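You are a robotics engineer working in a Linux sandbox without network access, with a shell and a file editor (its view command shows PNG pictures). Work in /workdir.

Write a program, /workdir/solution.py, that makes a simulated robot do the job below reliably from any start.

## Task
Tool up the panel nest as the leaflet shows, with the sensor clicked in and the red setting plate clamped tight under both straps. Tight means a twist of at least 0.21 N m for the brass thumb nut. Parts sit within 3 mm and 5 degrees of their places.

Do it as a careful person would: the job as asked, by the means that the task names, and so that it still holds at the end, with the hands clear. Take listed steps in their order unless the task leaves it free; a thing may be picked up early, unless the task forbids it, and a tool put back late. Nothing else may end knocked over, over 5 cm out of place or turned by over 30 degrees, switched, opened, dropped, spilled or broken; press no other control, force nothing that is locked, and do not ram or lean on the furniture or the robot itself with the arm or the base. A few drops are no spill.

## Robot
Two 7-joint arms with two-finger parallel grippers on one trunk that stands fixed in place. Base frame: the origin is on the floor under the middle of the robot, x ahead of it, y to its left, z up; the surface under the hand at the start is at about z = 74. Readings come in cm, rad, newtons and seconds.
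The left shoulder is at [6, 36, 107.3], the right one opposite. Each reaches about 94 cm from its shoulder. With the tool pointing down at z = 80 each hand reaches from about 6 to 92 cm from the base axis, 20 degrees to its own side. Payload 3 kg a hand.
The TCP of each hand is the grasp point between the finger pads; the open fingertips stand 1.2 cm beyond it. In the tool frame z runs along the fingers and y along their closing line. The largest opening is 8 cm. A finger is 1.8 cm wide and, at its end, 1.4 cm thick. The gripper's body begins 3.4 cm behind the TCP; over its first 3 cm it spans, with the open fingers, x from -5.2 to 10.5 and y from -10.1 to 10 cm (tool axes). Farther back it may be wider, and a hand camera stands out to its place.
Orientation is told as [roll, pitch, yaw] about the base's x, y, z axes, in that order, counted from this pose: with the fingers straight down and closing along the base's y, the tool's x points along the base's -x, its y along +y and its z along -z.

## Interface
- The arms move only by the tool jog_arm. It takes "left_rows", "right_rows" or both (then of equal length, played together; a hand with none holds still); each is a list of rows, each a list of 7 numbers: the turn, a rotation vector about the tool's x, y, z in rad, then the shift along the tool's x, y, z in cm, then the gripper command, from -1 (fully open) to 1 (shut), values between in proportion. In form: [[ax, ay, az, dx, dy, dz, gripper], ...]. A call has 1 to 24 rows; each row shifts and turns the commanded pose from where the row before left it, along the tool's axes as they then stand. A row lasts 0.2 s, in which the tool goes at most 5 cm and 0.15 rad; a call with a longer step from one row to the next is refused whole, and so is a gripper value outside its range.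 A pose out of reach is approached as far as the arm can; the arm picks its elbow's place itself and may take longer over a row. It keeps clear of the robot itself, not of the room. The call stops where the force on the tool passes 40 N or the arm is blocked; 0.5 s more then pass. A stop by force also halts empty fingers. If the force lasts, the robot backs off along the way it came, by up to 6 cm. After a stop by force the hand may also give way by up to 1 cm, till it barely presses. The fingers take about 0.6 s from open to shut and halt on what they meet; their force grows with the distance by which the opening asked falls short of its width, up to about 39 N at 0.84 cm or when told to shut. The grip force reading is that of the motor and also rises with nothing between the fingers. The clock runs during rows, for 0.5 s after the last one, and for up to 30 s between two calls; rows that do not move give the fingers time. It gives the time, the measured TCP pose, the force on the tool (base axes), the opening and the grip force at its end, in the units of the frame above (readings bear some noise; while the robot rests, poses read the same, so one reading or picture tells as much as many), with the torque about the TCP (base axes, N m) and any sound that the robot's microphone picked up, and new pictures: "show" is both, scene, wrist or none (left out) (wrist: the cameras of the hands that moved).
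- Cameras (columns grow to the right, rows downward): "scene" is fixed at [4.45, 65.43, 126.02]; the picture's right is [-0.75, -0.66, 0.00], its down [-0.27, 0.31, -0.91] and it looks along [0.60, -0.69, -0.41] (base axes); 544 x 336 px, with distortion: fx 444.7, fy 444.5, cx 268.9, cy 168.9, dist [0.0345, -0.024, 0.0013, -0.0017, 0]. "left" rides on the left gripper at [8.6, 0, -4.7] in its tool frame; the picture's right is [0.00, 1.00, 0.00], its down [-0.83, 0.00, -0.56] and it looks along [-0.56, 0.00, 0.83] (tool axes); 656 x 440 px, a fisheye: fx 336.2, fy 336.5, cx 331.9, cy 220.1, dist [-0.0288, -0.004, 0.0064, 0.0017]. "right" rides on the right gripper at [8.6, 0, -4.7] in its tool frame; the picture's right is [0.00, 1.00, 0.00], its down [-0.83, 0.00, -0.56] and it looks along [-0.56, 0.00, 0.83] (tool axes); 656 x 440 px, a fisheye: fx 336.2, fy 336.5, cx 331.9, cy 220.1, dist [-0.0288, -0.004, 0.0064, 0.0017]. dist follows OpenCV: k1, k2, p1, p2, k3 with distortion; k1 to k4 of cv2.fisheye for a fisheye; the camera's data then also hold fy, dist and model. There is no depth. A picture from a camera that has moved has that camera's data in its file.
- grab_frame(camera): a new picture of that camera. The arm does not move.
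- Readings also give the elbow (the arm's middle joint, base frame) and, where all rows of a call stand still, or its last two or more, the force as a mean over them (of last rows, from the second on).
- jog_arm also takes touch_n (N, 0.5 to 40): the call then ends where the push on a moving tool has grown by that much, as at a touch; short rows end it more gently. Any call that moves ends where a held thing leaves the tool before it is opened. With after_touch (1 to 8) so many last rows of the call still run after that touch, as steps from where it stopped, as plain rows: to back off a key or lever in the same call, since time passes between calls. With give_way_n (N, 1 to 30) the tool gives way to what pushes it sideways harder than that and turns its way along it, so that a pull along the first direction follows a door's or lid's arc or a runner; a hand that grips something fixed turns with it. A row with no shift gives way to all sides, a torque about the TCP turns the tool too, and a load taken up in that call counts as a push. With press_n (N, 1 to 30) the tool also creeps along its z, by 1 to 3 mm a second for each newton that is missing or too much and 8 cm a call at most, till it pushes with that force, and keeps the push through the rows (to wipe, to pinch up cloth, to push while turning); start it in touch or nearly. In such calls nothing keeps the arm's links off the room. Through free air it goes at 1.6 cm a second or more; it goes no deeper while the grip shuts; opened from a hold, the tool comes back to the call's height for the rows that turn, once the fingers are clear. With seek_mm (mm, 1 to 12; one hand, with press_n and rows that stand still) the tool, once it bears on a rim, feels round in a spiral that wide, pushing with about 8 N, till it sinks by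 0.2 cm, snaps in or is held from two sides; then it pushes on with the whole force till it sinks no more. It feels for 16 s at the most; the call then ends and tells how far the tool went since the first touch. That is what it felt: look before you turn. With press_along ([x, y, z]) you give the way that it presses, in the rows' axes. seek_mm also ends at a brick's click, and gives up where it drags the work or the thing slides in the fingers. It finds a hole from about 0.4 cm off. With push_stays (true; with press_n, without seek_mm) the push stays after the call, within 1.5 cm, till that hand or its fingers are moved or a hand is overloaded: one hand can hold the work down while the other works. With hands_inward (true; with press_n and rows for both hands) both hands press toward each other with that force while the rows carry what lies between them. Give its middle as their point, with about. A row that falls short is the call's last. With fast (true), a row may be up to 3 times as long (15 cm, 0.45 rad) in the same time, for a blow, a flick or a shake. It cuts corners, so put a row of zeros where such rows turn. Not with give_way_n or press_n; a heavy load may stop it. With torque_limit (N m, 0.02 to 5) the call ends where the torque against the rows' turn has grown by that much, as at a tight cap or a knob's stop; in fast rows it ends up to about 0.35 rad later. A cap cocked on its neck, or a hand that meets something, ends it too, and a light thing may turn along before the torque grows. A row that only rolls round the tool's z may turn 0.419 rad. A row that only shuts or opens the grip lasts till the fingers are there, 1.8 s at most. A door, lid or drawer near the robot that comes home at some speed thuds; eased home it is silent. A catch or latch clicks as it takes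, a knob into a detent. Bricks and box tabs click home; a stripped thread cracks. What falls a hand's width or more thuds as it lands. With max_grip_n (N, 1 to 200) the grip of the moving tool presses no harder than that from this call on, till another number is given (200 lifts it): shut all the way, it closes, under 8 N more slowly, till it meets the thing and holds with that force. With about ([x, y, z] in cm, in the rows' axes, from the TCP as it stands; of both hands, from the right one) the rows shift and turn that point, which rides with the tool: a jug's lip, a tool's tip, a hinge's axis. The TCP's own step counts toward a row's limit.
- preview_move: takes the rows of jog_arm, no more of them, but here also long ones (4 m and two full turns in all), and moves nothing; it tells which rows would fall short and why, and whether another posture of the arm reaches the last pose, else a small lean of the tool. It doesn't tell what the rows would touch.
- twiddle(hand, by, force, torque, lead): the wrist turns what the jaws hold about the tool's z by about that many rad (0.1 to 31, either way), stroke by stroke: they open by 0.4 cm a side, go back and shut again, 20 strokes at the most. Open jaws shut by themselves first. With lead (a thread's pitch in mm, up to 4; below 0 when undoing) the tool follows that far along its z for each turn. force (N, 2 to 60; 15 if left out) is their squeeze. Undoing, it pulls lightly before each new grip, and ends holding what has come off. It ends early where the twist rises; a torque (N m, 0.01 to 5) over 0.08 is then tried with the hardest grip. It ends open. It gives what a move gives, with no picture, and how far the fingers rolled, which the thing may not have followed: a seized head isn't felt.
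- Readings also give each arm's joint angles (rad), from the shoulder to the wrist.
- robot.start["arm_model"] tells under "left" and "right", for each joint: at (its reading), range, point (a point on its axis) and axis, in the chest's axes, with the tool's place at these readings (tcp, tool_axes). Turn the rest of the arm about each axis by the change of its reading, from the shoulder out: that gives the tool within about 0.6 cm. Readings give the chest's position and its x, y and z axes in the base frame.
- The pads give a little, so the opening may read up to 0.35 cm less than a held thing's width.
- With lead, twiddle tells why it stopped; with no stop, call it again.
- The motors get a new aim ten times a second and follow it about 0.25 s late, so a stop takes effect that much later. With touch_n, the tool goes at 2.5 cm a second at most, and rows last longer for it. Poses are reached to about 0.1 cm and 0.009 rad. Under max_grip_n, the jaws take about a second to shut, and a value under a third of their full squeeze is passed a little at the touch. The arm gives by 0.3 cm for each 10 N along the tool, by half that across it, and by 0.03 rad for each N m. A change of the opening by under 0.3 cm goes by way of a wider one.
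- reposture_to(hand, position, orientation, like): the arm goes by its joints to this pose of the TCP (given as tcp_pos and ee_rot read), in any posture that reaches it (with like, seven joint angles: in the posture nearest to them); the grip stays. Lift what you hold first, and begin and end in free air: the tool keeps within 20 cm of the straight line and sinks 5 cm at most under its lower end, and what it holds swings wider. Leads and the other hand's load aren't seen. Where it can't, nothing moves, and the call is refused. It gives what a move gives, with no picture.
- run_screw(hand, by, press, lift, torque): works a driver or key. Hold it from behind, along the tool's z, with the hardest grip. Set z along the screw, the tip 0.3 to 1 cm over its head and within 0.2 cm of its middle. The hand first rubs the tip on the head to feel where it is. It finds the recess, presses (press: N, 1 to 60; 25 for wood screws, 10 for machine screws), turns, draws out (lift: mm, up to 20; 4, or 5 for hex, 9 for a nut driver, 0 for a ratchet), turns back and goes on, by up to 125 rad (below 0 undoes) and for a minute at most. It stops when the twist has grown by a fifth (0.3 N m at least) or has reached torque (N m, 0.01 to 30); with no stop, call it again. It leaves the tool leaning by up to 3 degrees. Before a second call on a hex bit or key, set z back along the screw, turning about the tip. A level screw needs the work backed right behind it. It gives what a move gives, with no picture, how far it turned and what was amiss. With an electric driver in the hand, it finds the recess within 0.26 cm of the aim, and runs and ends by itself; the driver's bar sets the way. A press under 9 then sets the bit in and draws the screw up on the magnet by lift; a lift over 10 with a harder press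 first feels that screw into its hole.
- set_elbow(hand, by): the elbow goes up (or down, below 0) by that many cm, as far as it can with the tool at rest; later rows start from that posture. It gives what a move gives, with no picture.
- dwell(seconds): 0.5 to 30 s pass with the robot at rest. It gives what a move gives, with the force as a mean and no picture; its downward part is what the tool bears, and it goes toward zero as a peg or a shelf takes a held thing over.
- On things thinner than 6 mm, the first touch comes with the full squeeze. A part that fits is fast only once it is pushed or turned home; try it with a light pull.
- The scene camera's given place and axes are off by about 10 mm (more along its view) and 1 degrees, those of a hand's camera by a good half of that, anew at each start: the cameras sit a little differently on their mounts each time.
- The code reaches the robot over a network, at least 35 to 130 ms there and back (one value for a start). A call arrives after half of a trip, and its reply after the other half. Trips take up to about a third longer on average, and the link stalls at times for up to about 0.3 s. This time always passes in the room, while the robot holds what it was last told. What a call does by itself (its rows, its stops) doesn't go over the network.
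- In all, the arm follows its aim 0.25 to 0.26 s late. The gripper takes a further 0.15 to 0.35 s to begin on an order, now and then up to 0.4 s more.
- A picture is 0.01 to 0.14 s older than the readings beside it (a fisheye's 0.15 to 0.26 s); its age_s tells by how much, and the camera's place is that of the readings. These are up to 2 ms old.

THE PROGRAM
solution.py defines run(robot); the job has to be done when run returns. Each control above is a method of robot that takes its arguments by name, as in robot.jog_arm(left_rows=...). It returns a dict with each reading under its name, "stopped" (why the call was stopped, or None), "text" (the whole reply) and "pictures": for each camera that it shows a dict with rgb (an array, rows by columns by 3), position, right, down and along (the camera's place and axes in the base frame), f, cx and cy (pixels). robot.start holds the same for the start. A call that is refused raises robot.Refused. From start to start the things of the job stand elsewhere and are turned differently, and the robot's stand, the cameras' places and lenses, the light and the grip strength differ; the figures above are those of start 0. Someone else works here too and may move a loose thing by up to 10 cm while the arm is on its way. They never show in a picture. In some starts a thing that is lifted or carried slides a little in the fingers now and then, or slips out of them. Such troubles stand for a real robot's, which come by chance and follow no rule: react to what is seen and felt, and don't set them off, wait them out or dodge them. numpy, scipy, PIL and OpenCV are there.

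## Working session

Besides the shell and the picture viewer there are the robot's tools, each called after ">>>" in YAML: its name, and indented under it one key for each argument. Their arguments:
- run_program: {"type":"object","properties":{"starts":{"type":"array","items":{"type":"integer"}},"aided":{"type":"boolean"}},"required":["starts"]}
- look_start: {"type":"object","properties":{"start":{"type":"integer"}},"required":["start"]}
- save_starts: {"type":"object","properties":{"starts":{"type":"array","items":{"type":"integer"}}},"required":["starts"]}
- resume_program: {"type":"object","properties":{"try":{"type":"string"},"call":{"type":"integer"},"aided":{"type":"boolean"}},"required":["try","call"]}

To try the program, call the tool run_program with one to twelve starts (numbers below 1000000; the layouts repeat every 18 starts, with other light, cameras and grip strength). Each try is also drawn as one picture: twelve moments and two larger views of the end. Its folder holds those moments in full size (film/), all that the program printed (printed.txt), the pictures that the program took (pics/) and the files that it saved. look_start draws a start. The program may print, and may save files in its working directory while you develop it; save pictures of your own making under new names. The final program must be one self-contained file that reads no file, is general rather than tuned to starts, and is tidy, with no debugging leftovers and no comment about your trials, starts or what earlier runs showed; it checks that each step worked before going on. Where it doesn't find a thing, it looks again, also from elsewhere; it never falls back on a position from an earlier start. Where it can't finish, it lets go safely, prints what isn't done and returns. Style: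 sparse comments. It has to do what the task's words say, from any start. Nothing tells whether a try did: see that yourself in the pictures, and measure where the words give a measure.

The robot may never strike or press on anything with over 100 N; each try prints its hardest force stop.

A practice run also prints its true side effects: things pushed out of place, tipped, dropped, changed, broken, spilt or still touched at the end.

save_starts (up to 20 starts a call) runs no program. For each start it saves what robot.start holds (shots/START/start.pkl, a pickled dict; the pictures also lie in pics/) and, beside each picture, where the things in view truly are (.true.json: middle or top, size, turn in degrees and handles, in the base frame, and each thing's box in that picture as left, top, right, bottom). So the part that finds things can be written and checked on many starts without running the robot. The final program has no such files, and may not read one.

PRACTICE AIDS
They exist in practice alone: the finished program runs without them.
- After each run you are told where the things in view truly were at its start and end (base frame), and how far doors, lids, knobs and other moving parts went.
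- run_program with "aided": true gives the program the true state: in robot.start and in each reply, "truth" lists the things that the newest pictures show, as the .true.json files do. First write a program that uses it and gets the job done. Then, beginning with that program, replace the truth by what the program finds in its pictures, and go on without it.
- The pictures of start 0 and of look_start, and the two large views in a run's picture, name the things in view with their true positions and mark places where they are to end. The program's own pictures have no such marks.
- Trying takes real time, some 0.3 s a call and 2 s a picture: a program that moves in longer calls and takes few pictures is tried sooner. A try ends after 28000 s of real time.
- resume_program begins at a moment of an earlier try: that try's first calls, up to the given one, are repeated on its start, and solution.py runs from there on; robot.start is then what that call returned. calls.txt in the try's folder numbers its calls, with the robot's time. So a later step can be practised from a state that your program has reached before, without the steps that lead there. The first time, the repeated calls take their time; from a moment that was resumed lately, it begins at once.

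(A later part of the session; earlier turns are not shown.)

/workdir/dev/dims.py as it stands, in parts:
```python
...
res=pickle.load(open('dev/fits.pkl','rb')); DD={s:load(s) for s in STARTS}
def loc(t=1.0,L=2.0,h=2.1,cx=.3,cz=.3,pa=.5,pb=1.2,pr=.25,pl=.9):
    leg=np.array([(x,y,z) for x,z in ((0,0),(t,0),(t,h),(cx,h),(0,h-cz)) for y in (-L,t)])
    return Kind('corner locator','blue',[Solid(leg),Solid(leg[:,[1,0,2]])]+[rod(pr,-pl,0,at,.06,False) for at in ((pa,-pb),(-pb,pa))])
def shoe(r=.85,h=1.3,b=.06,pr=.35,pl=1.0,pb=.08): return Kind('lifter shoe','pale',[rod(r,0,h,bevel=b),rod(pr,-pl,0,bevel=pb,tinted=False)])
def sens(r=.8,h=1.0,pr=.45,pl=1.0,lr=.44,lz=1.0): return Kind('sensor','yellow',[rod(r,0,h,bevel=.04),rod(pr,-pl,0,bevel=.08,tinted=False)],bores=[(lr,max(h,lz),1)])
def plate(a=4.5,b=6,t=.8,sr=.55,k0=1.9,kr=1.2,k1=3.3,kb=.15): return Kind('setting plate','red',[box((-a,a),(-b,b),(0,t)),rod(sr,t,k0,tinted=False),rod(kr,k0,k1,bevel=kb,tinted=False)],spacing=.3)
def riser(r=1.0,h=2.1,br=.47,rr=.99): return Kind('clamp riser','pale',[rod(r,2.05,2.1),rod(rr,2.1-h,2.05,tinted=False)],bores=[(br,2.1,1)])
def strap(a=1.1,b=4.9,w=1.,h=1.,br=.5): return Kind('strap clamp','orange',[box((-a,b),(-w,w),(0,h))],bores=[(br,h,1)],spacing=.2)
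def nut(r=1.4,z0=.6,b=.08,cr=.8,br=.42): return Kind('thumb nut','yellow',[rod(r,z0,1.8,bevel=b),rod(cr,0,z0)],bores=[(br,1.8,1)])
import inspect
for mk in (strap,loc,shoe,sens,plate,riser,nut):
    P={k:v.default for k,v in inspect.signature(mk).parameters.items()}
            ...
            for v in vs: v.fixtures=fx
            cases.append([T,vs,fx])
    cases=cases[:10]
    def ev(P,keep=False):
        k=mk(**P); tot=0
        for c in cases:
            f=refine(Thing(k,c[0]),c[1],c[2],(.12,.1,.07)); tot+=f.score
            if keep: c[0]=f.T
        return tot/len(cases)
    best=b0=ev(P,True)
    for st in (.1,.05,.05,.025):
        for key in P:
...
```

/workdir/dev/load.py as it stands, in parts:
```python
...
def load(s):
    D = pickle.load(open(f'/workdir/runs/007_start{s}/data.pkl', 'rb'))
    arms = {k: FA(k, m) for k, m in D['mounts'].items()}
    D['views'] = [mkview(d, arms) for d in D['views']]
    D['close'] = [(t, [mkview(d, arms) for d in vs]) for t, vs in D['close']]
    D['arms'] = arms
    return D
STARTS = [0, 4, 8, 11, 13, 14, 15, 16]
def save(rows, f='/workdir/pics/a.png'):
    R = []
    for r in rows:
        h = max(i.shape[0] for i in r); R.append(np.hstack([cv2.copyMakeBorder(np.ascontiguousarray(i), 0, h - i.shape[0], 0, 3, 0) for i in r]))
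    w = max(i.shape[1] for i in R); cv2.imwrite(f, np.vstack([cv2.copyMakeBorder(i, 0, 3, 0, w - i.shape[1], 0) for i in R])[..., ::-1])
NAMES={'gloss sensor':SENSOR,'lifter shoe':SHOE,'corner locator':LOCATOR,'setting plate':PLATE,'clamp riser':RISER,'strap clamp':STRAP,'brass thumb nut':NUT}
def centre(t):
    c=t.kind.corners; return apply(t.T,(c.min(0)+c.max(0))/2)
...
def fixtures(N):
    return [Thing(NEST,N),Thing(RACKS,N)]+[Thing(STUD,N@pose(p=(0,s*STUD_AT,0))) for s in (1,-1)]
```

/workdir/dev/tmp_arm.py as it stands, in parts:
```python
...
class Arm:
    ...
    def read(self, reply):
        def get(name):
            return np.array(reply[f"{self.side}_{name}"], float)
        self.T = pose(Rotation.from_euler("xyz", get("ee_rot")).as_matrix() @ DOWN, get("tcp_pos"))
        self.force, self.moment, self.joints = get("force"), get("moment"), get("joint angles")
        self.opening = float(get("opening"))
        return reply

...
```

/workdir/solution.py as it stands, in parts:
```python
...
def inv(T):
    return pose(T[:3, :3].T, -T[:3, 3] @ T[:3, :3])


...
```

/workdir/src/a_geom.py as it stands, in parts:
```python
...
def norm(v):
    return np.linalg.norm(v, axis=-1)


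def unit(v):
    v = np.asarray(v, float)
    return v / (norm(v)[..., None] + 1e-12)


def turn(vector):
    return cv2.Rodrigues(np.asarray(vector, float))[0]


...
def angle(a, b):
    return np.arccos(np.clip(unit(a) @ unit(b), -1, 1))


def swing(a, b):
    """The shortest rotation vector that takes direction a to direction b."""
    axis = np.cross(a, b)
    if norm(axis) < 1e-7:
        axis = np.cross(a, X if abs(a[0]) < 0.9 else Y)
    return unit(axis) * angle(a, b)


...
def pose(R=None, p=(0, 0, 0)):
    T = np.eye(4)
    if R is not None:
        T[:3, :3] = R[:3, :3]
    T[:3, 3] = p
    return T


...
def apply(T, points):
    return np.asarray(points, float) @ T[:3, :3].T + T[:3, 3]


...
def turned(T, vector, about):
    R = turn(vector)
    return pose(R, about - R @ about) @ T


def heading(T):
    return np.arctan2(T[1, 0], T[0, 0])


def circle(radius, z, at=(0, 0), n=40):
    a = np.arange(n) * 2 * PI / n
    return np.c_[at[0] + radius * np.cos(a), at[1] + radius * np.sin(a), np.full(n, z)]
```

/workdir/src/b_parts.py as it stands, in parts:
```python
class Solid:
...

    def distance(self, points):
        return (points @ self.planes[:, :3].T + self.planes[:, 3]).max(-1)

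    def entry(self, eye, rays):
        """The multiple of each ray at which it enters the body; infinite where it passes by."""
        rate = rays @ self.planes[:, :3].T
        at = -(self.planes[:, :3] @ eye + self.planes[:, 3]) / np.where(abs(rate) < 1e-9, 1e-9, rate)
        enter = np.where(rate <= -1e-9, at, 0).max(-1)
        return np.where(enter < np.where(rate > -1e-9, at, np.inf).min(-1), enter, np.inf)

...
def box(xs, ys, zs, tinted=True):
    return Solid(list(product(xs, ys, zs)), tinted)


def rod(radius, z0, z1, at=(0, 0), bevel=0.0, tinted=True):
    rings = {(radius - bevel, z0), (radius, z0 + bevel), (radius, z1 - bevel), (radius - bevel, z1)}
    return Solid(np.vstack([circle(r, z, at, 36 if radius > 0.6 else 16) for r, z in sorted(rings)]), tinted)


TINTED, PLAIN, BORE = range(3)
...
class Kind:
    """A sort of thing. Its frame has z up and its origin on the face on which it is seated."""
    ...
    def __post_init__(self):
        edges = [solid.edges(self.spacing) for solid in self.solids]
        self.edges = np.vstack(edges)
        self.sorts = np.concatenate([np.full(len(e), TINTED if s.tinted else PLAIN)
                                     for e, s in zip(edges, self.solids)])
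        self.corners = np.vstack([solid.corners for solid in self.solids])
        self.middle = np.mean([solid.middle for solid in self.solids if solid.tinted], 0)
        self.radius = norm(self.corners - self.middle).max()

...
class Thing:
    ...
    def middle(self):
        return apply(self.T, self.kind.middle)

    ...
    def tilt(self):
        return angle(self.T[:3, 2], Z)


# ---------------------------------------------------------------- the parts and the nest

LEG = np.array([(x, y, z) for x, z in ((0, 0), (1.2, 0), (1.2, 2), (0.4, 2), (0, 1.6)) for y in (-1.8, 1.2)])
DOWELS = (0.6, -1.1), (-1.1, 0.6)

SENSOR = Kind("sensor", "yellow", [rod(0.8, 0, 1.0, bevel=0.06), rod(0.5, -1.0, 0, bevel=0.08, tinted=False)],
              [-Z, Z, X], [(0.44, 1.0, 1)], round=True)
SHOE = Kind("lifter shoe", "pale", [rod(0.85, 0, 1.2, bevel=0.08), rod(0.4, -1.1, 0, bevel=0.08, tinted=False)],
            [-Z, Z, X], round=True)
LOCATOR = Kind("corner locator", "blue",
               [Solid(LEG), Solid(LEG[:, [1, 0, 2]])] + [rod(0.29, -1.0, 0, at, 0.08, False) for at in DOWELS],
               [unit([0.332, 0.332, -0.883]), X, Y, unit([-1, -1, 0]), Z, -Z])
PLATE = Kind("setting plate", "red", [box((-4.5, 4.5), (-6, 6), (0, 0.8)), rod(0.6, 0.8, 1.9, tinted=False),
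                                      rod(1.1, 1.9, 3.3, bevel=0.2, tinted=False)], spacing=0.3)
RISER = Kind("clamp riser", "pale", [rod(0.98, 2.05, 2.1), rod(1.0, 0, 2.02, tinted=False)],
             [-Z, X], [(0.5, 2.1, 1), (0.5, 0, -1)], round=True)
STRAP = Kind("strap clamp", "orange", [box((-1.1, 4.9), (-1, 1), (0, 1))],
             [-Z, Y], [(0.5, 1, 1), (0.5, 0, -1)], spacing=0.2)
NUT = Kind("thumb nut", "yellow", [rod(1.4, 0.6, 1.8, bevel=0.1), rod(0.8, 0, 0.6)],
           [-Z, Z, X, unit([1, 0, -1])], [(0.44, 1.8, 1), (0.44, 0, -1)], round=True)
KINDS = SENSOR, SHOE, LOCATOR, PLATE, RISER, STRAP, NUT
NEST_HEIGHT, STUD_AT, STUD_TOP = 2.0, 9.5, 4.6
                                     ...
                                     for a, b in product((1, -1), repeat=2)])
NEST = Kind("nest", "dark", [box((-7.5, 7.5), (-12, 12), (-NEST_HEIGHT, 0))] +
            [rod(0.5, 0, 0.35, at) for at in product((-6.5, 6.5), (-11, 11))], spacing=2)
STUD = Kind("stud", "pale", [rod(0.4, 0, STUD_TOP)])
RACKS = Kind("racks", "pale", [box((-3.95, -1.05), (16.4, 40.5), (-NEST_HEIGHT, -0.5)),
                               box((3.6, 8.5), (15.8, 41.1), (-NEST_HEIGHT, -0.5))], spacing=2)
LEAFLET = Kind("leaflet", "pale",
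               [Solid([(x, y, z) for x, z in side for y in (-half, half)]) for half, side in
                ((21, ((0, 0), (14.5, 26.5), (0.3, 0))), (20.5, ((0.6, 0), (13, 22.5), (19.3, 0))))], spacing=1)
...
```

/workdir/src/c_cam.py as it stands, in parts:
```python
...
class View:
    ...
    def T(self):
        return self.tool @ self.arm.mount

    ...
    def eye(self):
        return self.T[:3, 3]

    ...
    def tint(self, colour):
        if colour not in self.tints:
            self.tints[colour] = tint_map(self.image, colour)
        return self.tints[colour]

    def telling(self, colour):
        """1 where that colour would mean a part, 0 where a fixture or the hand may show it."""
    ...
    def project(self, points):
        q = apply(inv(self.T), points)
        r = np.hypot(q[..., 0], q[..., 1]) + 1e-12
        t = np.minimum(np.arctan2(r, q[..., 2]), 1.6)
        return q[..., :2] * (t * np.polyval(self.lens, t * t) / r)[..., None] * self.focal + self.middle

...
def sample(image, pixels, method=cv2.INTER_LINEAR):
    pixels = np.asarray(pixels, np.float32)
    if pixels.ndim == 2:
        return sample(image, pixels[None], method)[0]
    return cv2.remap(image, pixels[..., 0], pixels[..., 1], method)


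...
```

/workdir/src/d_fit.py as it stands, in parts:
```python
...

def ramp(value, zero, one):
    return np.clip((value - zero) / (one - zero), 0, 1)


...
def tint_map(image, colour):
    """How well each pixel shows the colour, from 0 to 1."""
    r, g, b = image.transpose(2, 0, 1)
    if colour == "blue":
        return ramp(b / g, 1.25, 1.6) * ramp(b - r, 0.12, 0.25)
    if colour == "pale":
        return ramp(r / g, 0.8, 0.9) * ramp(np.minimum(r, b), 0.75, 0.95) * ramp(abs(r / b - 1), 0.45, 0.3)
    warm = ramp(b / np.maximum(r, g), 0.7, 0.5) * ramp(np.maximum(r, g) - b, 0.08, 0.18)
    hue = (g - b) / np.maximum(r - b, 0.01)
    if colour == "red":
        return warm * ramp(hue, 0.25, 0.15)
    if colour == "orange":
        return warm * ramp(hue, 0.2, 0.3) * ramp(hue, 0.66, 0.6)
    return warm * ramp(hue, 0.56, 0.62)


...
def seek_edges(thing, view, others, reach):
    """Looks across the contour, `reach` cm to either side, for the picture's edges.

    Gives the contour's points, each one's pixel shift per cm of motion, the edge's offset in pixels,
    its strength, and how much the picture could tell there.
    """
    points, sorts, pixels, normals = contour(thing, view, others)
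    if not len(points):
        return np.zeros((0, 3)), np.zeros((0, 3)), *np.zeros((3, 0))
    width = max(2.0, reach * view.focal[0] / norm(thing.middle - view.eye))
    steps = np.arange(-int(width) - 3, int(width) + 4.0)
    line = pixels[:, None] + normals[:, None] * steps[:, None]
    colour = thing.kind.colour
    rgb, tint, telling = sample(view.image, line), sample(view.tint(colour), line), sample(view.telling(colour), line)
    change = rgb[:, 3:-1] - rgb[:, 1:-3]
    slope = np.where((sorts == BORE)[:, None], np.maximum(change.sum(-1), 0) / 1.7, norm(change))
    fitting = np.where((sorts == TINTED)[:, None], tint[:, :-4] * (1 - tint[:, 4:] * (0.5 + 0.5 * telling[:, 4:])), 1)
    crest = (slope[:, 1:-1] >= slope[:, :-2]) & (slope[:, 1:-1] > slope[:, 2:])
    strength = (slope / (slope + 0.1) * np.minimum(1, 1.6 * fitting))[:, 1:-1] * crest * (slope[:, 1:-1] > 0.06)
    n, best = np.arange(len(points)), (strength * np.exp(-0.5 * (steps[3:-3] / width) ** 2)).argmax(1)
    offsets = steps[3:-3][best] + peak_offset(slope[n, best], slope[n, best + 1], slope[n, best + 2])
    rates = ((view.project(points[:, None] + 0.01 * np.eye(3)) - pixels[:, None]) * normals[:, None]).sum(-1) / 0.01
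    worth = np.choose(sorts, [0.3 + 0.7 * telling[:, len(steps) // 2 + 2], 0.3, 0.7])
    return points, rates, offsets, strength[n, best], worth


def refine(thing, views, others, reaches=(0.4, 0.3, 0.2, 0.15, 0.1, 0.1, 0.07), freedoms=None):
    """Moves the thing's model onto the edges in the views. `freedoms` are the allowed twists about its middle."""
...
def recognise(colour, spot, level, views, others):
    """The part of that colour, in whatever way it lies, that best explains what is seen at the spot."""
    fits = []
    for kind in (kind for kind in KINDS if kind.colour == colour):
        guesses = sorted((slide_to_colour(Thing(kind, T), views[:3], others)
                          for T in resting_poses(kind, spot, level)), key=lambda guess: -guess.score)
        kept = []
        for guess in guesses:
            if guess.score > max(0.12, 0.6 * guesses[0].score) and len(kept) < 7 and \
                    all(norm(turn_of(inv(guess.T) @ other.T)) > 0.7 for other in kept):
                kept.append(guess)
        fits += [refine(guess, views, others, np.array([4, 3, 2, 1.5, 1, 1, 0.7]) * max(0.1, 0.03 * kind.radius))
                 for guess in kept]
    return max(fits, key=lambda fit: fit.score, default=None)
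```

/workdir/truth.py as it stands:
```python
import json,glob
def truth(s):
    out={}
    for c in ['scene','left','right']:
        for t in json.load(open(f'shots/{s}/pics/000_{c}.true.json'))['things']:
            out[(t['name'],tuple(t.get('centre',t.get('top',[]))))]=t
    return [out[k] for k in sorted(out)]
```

View /workdir/pics/a.png

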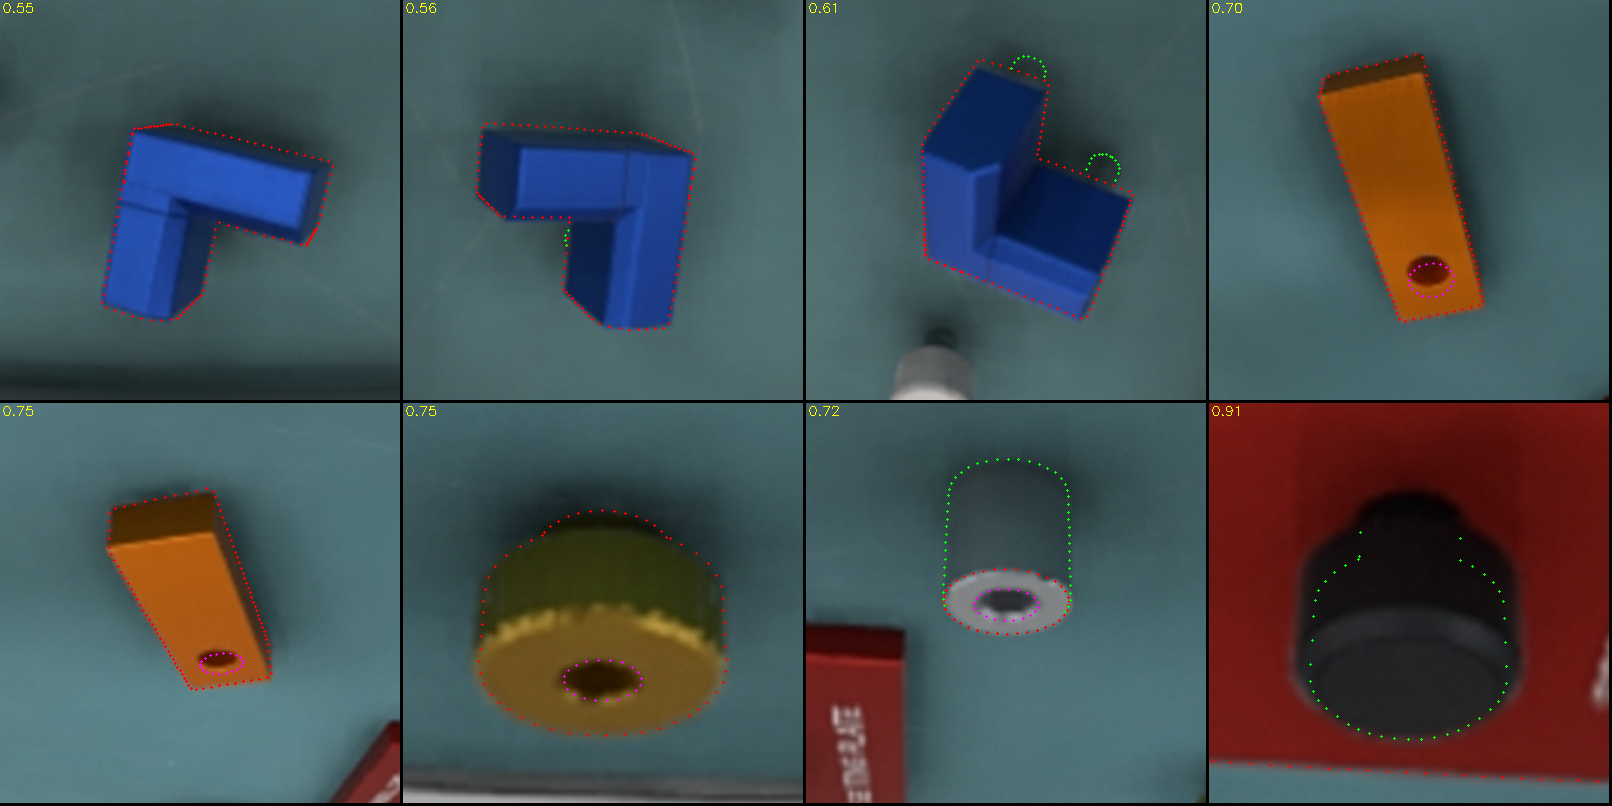

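```bash
cd /workdir; python3 - <<'E'
s=open('dev/dims.py').read()
s=s.replace("t=1.0,L=2.0,h=2.1,cx=.3,cz=.3,pa=.5,pb=1.2,pr=.25,pl=.9","t=1.2,L=1.8,h=1.85,cx=.35,cz=.35,pa=.6,pb=1.1,pr=.3,pl=1.1")
s=s.replace("a=1.1,b=4.9,w=1.,h=1.,br=.5","a=1.35,b=4.65,w=1.,h=1.,br=.46")
s=s.replace("t=.8,sr=.55,k0=1.9,kr=1.2,k1=3.3,kb=.15","t=.7,sr=.6,k0=1.7,kr=1.25,k1=3.3,kb=.2")
s=s.replace("h=1.3,b=.06,pr=.35,pl=1.0","h=1.2,b=.08,pr=.4,pl=1.1")
s=s.replace("            cases.append([T,vs,fx])","""            if mk is not loc:
                z=T[:3,2]; T=turned(T,swing(z,Z*np.sign(z[2])),apply(T,mk().middle))
            if mk is strap: T=T@pose(p=(.25,0,0))
            if mk is loc: T=T@pose(p=(-.2,-.2,.15))
            cases.append([T,vs,fx])""")
s=s.replace("(.12,.1,.07))","(.15,.12,.1,.07),None if mk is loc else np.eye(6)[[0,1,2,5]])")
s=s.replace("cases=cases[:10]","cases=cases[-14:]").replace("(strap,loc,shoe,sens,plate,riser,nut)","(strap,loc,shoe,plate,nut,riser)").replace("for st in (.1,.05,.05,.025)","for st in (.1,.05,.05,.025,.025)").replace("best=b0=ev(P,True)","ev(P,True); best=b0=ev(P,True)")
open('dev/dims.py','w').write(s)
E
python3 dev/dims.py
```

```text
strap 8 0.773 -> 0.849 {'a': 1.375, 'b': 4.6, 'w': 1.0, 'h': 0.925, 'br': 0.46} [0.0, 0.0, 0.0, 0.0, 0.0, 0.0, 0.0, 0.0]
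loc 14 0.754 -> 0.811 {'t': 1.15, 'L': 1.8, 'h': 1.95, 'cx': 0.35, 'cz': 0.25, 'pa': 0.6, 'pb': 1.05, 'pr': 0.25, 'pl': 1.0} [27.8, 28.5, 27.4, 28.5, 27.9, 27.0, 27.5, 11.3, 26.3, 28.3, 24.5, 90.8, 28.4, 27.6]
shoe 14 0.833 -> 0.841 {'r': 0.85, 'h': 1.2, 'b': 0.08, 'pr': 0.4, 'pl': 1.05, 'pb': 0.08} [0.0, 0.0, 0.0, 0.0, 0.0, 0.0, 0.0, 0.0, 0.0, 180.0, 180.0, 0.0, 0.0, 0.0]
plate 4 0.811 -> 0.864 {'a': 4.475, 'b': 5.975, 't': 0.75, 'sr': 0.7, 'k0': 1.475, 'kr': 1.275, 'k1': 3.125, 'kb': 0.2} [0.0, 0.0, 0.0, 0.0]
nut 8 0.735 -> 0.772 {'r': 1.4, 'z0': 0.625, 'b': 0.08, 'cr': 0.625, 'br': 0.47} [0.0, 0.0, 0.0, 0.0, 0.0, 0.0, 0.0, 0.0]
riser 10 0.734 -> 0.786 {'r': 0.975, 'h': 2.1, 'br': 0.52, 'rr': 0.99} [0.0, 0.0, 0.0, 0.0, 0.0, 0.0, 0.0, 0.0, 0.0, 0.0]
```

```bash
cd /workdir; python3 - <<'E'
s=open('src/b_parts.py').read()
s=s.replace("LEG = np.array([(x, y, z) for x, z in ((0, 0), (1.2, 0), (1.2, 2), (0.4, 2), (0, 1.6)) for y in (-1.8, 1.2)])",
"LEG = np.array([(x, y, z) for x, z in ((0.02, 0.02), (1.18, 0.02), (1.18, 1.98), (0.37, 1.98), (0.02, 1.7))\n                for y in (-1.78, 1.18)])")
s=s.replace("rod(0.29, -1.0, 0, at","rod(0.28, -1.0, 0, at")
s=s.replace("rod(0.6, 0.8, 1.9, tinted=False)","rod(0.6, 0.8, 1.6, tinted=False)").replace("rod(1.1, 1.9, 3.3, bevel=0.2","rod(1.26, 1.6, 3.22, bevel=0.2")
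s=s.replace("box((-1.1, 4.9), (-1, 1), (0, 1))","box((-1.39, 4.59), (-1, 1), (0.02, 0.97))").replace("[(0.5, 1, 1), (0.5, 0, -1)], spacing","[(0.46, 0.98, 1), (0.46, 0, -1)], spacing")
s=s.replace("rod(0.8, 0, 0.6)]","rod(0.75, 0, 0.6)]").replace("[(0.44, 1.8, 1), (0.44, 0, -1)]","[(0.45, 1.8, 1), (0.45, 0, -1)]")
s=s.replace('''(-NEST_HEIGHT, 0))] +
            [rod(0.5, 0, 0.35, at) for at in product((-6.5, 6.5), (-11, 11))], spacing=2)
''','''(-NEST_HEIGHT, 0))], spacing=2)
SCREW = Kind("screw", "pale", [rod(0.5, 0, 0.35)])
''')
s=s.replace('''    def entry(self, eye, rays):
        return np.min(''','''    def distance(self, points):
        return np.min([solid.distance(points) for solid in self.solids], 0)

    def entry(self, eye, rays):
        return np.min(''')
s=s.replace('''        return angle(self.T[:3, 2], Z)
''','''        return angle(self.T[:3, 2], Z)

    @property
    def lowest(self):
        return apply(self.T, self.kind.corners)[:, 2].min()

    def gap(self, points, horizon=2.0):
        """The least distance from the points, counted up to the horizon."""
        near = apply(inv(self.T), points)
        near = near[((near > self.kind.low - horizon) & (near < self.kind.high + horizon)).all(-1)]
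        return self.kind.distance(near).min(initial=horizon)
''')
s=s.replace('''        self.middle = np.mean([solid''','''        self.low, self.high = self.corners.min(0), self.corners.max(0)
        self.middle = np.mean([solid''')
open('src/b_parts.py','w').write(s)

s=open('src/d_fit.py').read()
s=s.replace('''    change = rgb[:, 3:-1] - rgb[:, 1:-3]
    slope = np.where((sorts == BORE)[:, None], np.maximum(change.sum(-1), 0) / 1.7, norm(change))
''','''    slope = norm(rgb[:, 3:-1] - rgb[:, 1:-3])
''')
s=s.replace('''    return max(fits, key=lambda fit: fit.score, default=None)
''','''    return max((settled(fit, level, views, others) for fit in fits), key=lambda fit: fit.score, default=None)


def settled(fit, level, views, others):
    """The fit laid exactly as such a part rests on the level, where the views allow that."""
    down = min(apply(pose(fit.T), fit.kind.rests), key=lambda d: d[2])
    if angle(down, -Z) < 0.25:
        flat = Thing(fit.kind, turned(fit.T, swing(down, -Z), fit.middle))
        flat = refine(flat, views, others, (0.15, 0.1, 0.07), LEVEL_MOVES)
        if flat.score > fit.score - 0.06 and abs(flat.lowest - level) < 0.3:
            return flat
    return Thing(fit.kind, fit.T, fit.score - 0.06 - 0.5 * max(0, level - 0.2 - fit.lowest))
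''')
s=s.replace('''def ramp(''','''LEVEL_MOVES = np.eye(6)[[0, 1, 2, 5]]


def ramp(''',1)
s=s.replace("ramp(np.minimum(r, b), 0.75, 0.95)","ramp(np.minimum(r, b), 0.62, 0.85)")
open('src/d_fit.py','w').write(s)
E
cat > src/e_bench.py <<'E'
# ---------------------------------------------------------------- what is known of the bench

SURE = 0.45  # the share of a contour that a picture must confirm


class Bench:
    """The fixtures, the parts that lie loose and the parts that are in their places."""

    def __init__(self, nest):
        self.nest, self.level = nest, nest[2, 3] - NEST_HEIGHT
        self.studs = [Thing(STUD, nest @ pose(p=side * STUD_AT * Y)) for side in (1, -1)]
        self.bases = [Thing(NEST, nest), Thing(RACKS, nest)]
        self.fixtures = self.bases + self.studs + [Thing(SCREW, nest @ pose(p=at))
                                                   for at in product((-6.5, 6.5), (-11, 11), (0,))]
        self.loose, self.placed = [], []

    def things(self, but=()):
        return [thing for thing in self.fixtures + self.placed + self.loose if thing not in but]

    def gap(self, points, but=(), horizon=2.0):
        points = points.reshape(-1, 3)
        low, high = points.min(0) - horizon, points.max(0) + horizon
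        near = [thing for thing in self.things(but)
                if norm(np.clip(thing.middle, low, high) - thing.middle) < thing.kind.radius]
        return min([horizon, points[:, 2].min() - self.level] + [thing.gap(points, horizon) for thing in near])

    def ground(self, points):
        """The height of the broad surface under each point."""
        points = np.asarray(points, float)
        heights = np.full(points.shape[:-1], self.level)
        for base in self.bases + [thing for thing in self.placed + self.loose if thing.kind is PLATE]:
            local = apply(inv(base.T), points)[..., :2]
            for solid in (solid for solid in base.kind.solids if solid.tinted):
                over = ((local > solid.corners.min(0)[:2]) & (local < solid.corners.max(0)[:2])).all(-1)
                heights = np.where(over, apply(base.T, solid.corners)[:, 2].max(), heights)
        return heights

    def find_leaflet(self, views):
        """Matches the lower border of the leaflet's face, somewhere behind the nest."""
        up = unit([14.5, 0, 26.5])
        border = [(y * Y + 0.9 * up, y * Y - 1.2 * X) for y in np.linspace(-20, 20, 9)]
        border += [(h * up + side * 20 * Y, h * up + side * 22.5 * Y) for h in (1, 3, 5, 7) for side in (1, -1)]
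        poses = np.array([self.nest @ pose(turn(Z * yaw), (x, y, -NEST_HEIGHT)) for x, y, yaw in
                          product(np.arange(12, 36.0), np.arange(-24, 24, 1.2), np.arange(-0.4, 0.41, 0.05))])
        points = np.einsum("nij,mkj->knmi", poses[:, :3, :3], border) + poses[:, None, :3, 3]
        votes = 0
        for view in views:
            inner, outer = view.project(points)
            seen = sample(view.free, inner) * sample(view.free, outer)
            votes = votes + ((sample(view.tint("pale"), inner) - sample(view.tint("pale"), outer)) * seen).sum(1)
        if votes.max() < 10:
            return False
        self.fixtures.append(Thing(LEAFLET, poses[votes.argmax()]))
        return True

    def sees(self, view, point, but=()):
        """Whether the point lies unhidden in the view."""
        sight = (point - view.eye)[None]
        return sample(view.free, view.project(point[None]))[0] > 0.5 and all(
            thing.kind.entry(apply(inv(thing.T), view.eye), sight @ thing.T[:3, :3])[0] > 0.98
            for thing in self.things(but) if norm(np.cross(thing.middle - view.eye, unit(sight))) < thing.kind.radius)

    def best_views(self, views, point, but=()):
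        near = sorted((view for view in views if self.sees(view, point, but)), key=lambda v: norm(v.eye - point))
        return [view for view in near[:4] if norm(view.eye - point) < 65]

    def spots(self, views, around, spans):
        """Places near `around` at which the views agree on a part's colour: (colour, point), the largest first."""
        step = 0.4
        xs, ys = (np.arange(c - span, c + span, step) for c, span in zip(around, spans))
        floor = np.stack([*np.meshgrid(xs, ys, indexing="ij"), np.zeros((len(xs), len(ys)))], -1)
        floor[..., 2] = self.ground(floor)
        grid = floor[:, :, None] + np.outer((0.6, 1.3, 2.05), Z)
        pixels = [view.project(grid).reshape(len(xs), -1, 2).astype(np.float32) for view in views]
        nearness = [ramp(norm(grid - view.eye), 75, 20).reshape(len(xs), -1) for view in views]
        found = []
        for colour in ("red", "blue", "orange", "yellow", "pale"):
            weights = [sample(view.telling(colour), p) * near for view, p, near in zip(views, pixels, nearness)]
            votes = sum(sample(view.tint(colour), p) * w for view, p, w in zip(views, pixels, weights))
            filled = (votes > 0.66 * sum(weights)) & (np.count_nonzero(weights, axis=0) >= 2)
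            labels, _ = ndimage.label(filled.reshape(grid.shape[:3]), np.ones((3, 3, 3)))
            for n, window in enumerate(ndimage.find_objects(labels), 1):
                cells = grid[window][labels[window] == n]
                size = max(kind.radius for kind in KINDS if kind.colour == colour)
                if len(cells) >= 2 * size ** 2 and np.ptp(cells, axis=0).max() < 5 * size:
                    found.append((colour, cells))
        return sorted(found, key=lambda spot: -len(spot[1]))

    def update(self, views, around, spans):
        """Brings the loose parts within the spans round a point up to date with the views."""
        for view in views:
            view.fixtures = self.fixtures
        for thing in [thing for thing in self.loose if (abs(thing.middle - around)[:2] < spans).all()]:
            chosen = self.best_views(views, thing.middle, [thing])
            if len(chosen) >= 2:
                self.loose.remove(thing)
                fit = refine(thing, chosen, self.things())
                fit = settled(fit, self.ground(fit.middle), chosen, self.things())
                if fit.score > max(0.62, thing.score - 0.1):
                    self.loose.append(fit)
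        for colour, cells in self.spots(views, around, spans):
            for _ in range(3):
                whole = len(cells)
                for thing in self.placed + self.loose:
                    cells = cells[thing.kind.distance(apply(inv(thing.T), cells)) > 0.45]
                if len(cells) < max(4, 0.15 * whole):
                    break
                spot = cells.mean(0)
                chosen = self.best_views(views, spot)
                fit = recognise(colour, spot, self.ground(spot), chosen, self.things()) if len(chosen) > 1 else None
                if fit and fit.score > SURE and self.gap(fit.middle[None]) > 0:
                    self.loose.append(fit)
                else:
                    axis = np.linalg.svd(cells - spot, full_matrices=False)[2][0]
                    cells = cells[(cells - spot) @ axis > (0 if np.ptp((cells - spot) @ axis) > 3 else np.inf)]


E
cat > dev/t3.py <<'E'
exec(open('dev/load.py').read())
sys.path.insert(0,'/workdir')
from truth import truth
ims=[]
for s in STARTS:
    D=load(s); B=Bench(D['nest']); t0=time.time()
    ok=B.find_leaflet(D['views'][:8]); t1=time.time()
    L=B.fixtures[-1]
    B.update(D['views'],apply(B.nest,[3,-3,0]),(32,60)); t2=time.time()
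    print('==',s,ok,centre(L).round(1),round(np.degrees(heading(L.T))-90),'%.1fs %.1fs'%(t1-t0,t2-t1),len(B.loose),np.sort([t.score for t in B.loose]).round(2))
    left=list(B.loose)
    for t in truth(s):
        m=[f for f in left if norm(centre(f)-t['centre'])<1.5]
        if not m: print('  MISSED',t['name'],t['centre'],t['tilt']); continue
        f=m[0]; left.remove(f)
        if f.kind is not NAMES[t['name']] or norm(centre(f)-t['centre'])>.25 or abs(np.degrees(f.tilt)-t['tilt'])>5: print('  OFF',t['name'],f.kind.name,t['centre'],(centre(f)-t['centre']).round(2),t['tilt'],np.degrees(f.tilt).round(),round(f.score,2))
    for f in left: print('  FALSE',f.kind.name,f.middle,f.score)
xs=np.arange(-40,50,.2); ys=np.arange(-85,85,.2)
G=apply(B.nest,np.stack([*np.meshgrid(xs,ys,indexing='ij'),np.zeros((len(xs),len(ys)))-2],-1))
acc=0;w=1e-9
for v in D['views'][:8]:
    p=v.project(G); ww=(sample(v.free,p)/norm(G-v.eye)**8*1e12)[...,None]; acc=acc+sample(v.rgb,p)*ww; w=w+ww
a=(acc/w).astype(np.uint8)
for x in range(-40,50,10):
    for y in range(-80,85,10): cv2.circle(a,(int((y+85)*5),int((x+40)*5)),2,(255,0,0),-1)
save([[a]])
E
python3 dev/t3.py
```

```text
== 0 True [95.6 -7.9 87.3] -93 0.7s 22.2s 18 [0.61 0.66 0.71 0.73 0.77 0.77 0.78 0.78 0.79 0.8  0.8  0.8  0.81 0.84 0.85 0.89 0.9  0.94]
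  FALSE lifter shoe [87.774 13.559 74.881] 0.6051631709908022
  FALSE clamp riser [89.656 14.147 75.217] 0.7121607002716014
== 4 True [96.6 -1.4 87.2] -84 0.6s 16.7s 16 [0.6  0.66 0.71 0.76 0.77 0.79 0.79 0.8  0.81 0.84 0.87 0.88 0.89 0.91 0.92 0.93]
== 8 True [88.7  0.8 87.3] -90 0.7s 23.4s 18 [0.52 0.53 0.71 0.73 0.77 0.78 0.82 0.82 0.83 0.85 0.86 0.86 0.88 0.88 0.88 0.89 0.89 0.92]
  FALSE lifter shoe [80.15  22.052 75.053] 0.5160890770872467
  FALSE lifter shoe [83.588 22.189 75.051] 0.5255089597750313
== 11 True [101.6  -4.1  87.2] -99 0.7s 20.0s 16 [0.61 0.67 0.7  0.73 0.74 0.75 0.77 0.8  0.8  0.81 0.84 0.86 0.86 0.87 0.92 0.95]
== 13 True [94.7  4.3 87.2] -87 0.7s 19.0s 16 [0.66 0.76 0.77 0.79 0.81 0.84 0.84 0.85 0.85 0.85 0.86 0.86 0.86 0.87 0.89 0.92]
== 14 True [ 91.4 -21.   87.3] -104 0.7s 19.7s 17 [0.54 0.54 0.66 0.69 0.7  0.7  0.71 0.71 0.73 0.73 0.74 0.75 0.76 0.78 0.81 0.86 0.87]
  MISSED lifter shoe [68.9, -3.7, 75.1] 180
  FALSE lifter shoe [87.985  1.774 74.96 ] 0.5380898198534299
  FALSE lifter shoe [88.951  1.556 74.959] 0.5352688484573975
== 15 True [89.6 -5.3 87.3] -93 0.7s 17.8s 16 [0.55 0.6  0.68 0.76 0.79 0.8  0.81 0.82 0.82 0.84 0.87 0.87 0.88 0.89 0.9  0.92]
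  OFF lifter shoe lifter shoe [69.8, 13.4, 74.8] [-1.03 -0.19  0.05] 90 90.0 0.55
== 16 True [ 89.6 -16.5  87.3] -93 0.6s 16.8s 16 [0.65 0.66 0.68 0.7  0.73 0.76 0.8  0.8  0.81 0.82 0.83 0.86 0.86 0.88 0.9  0.9 ]
```

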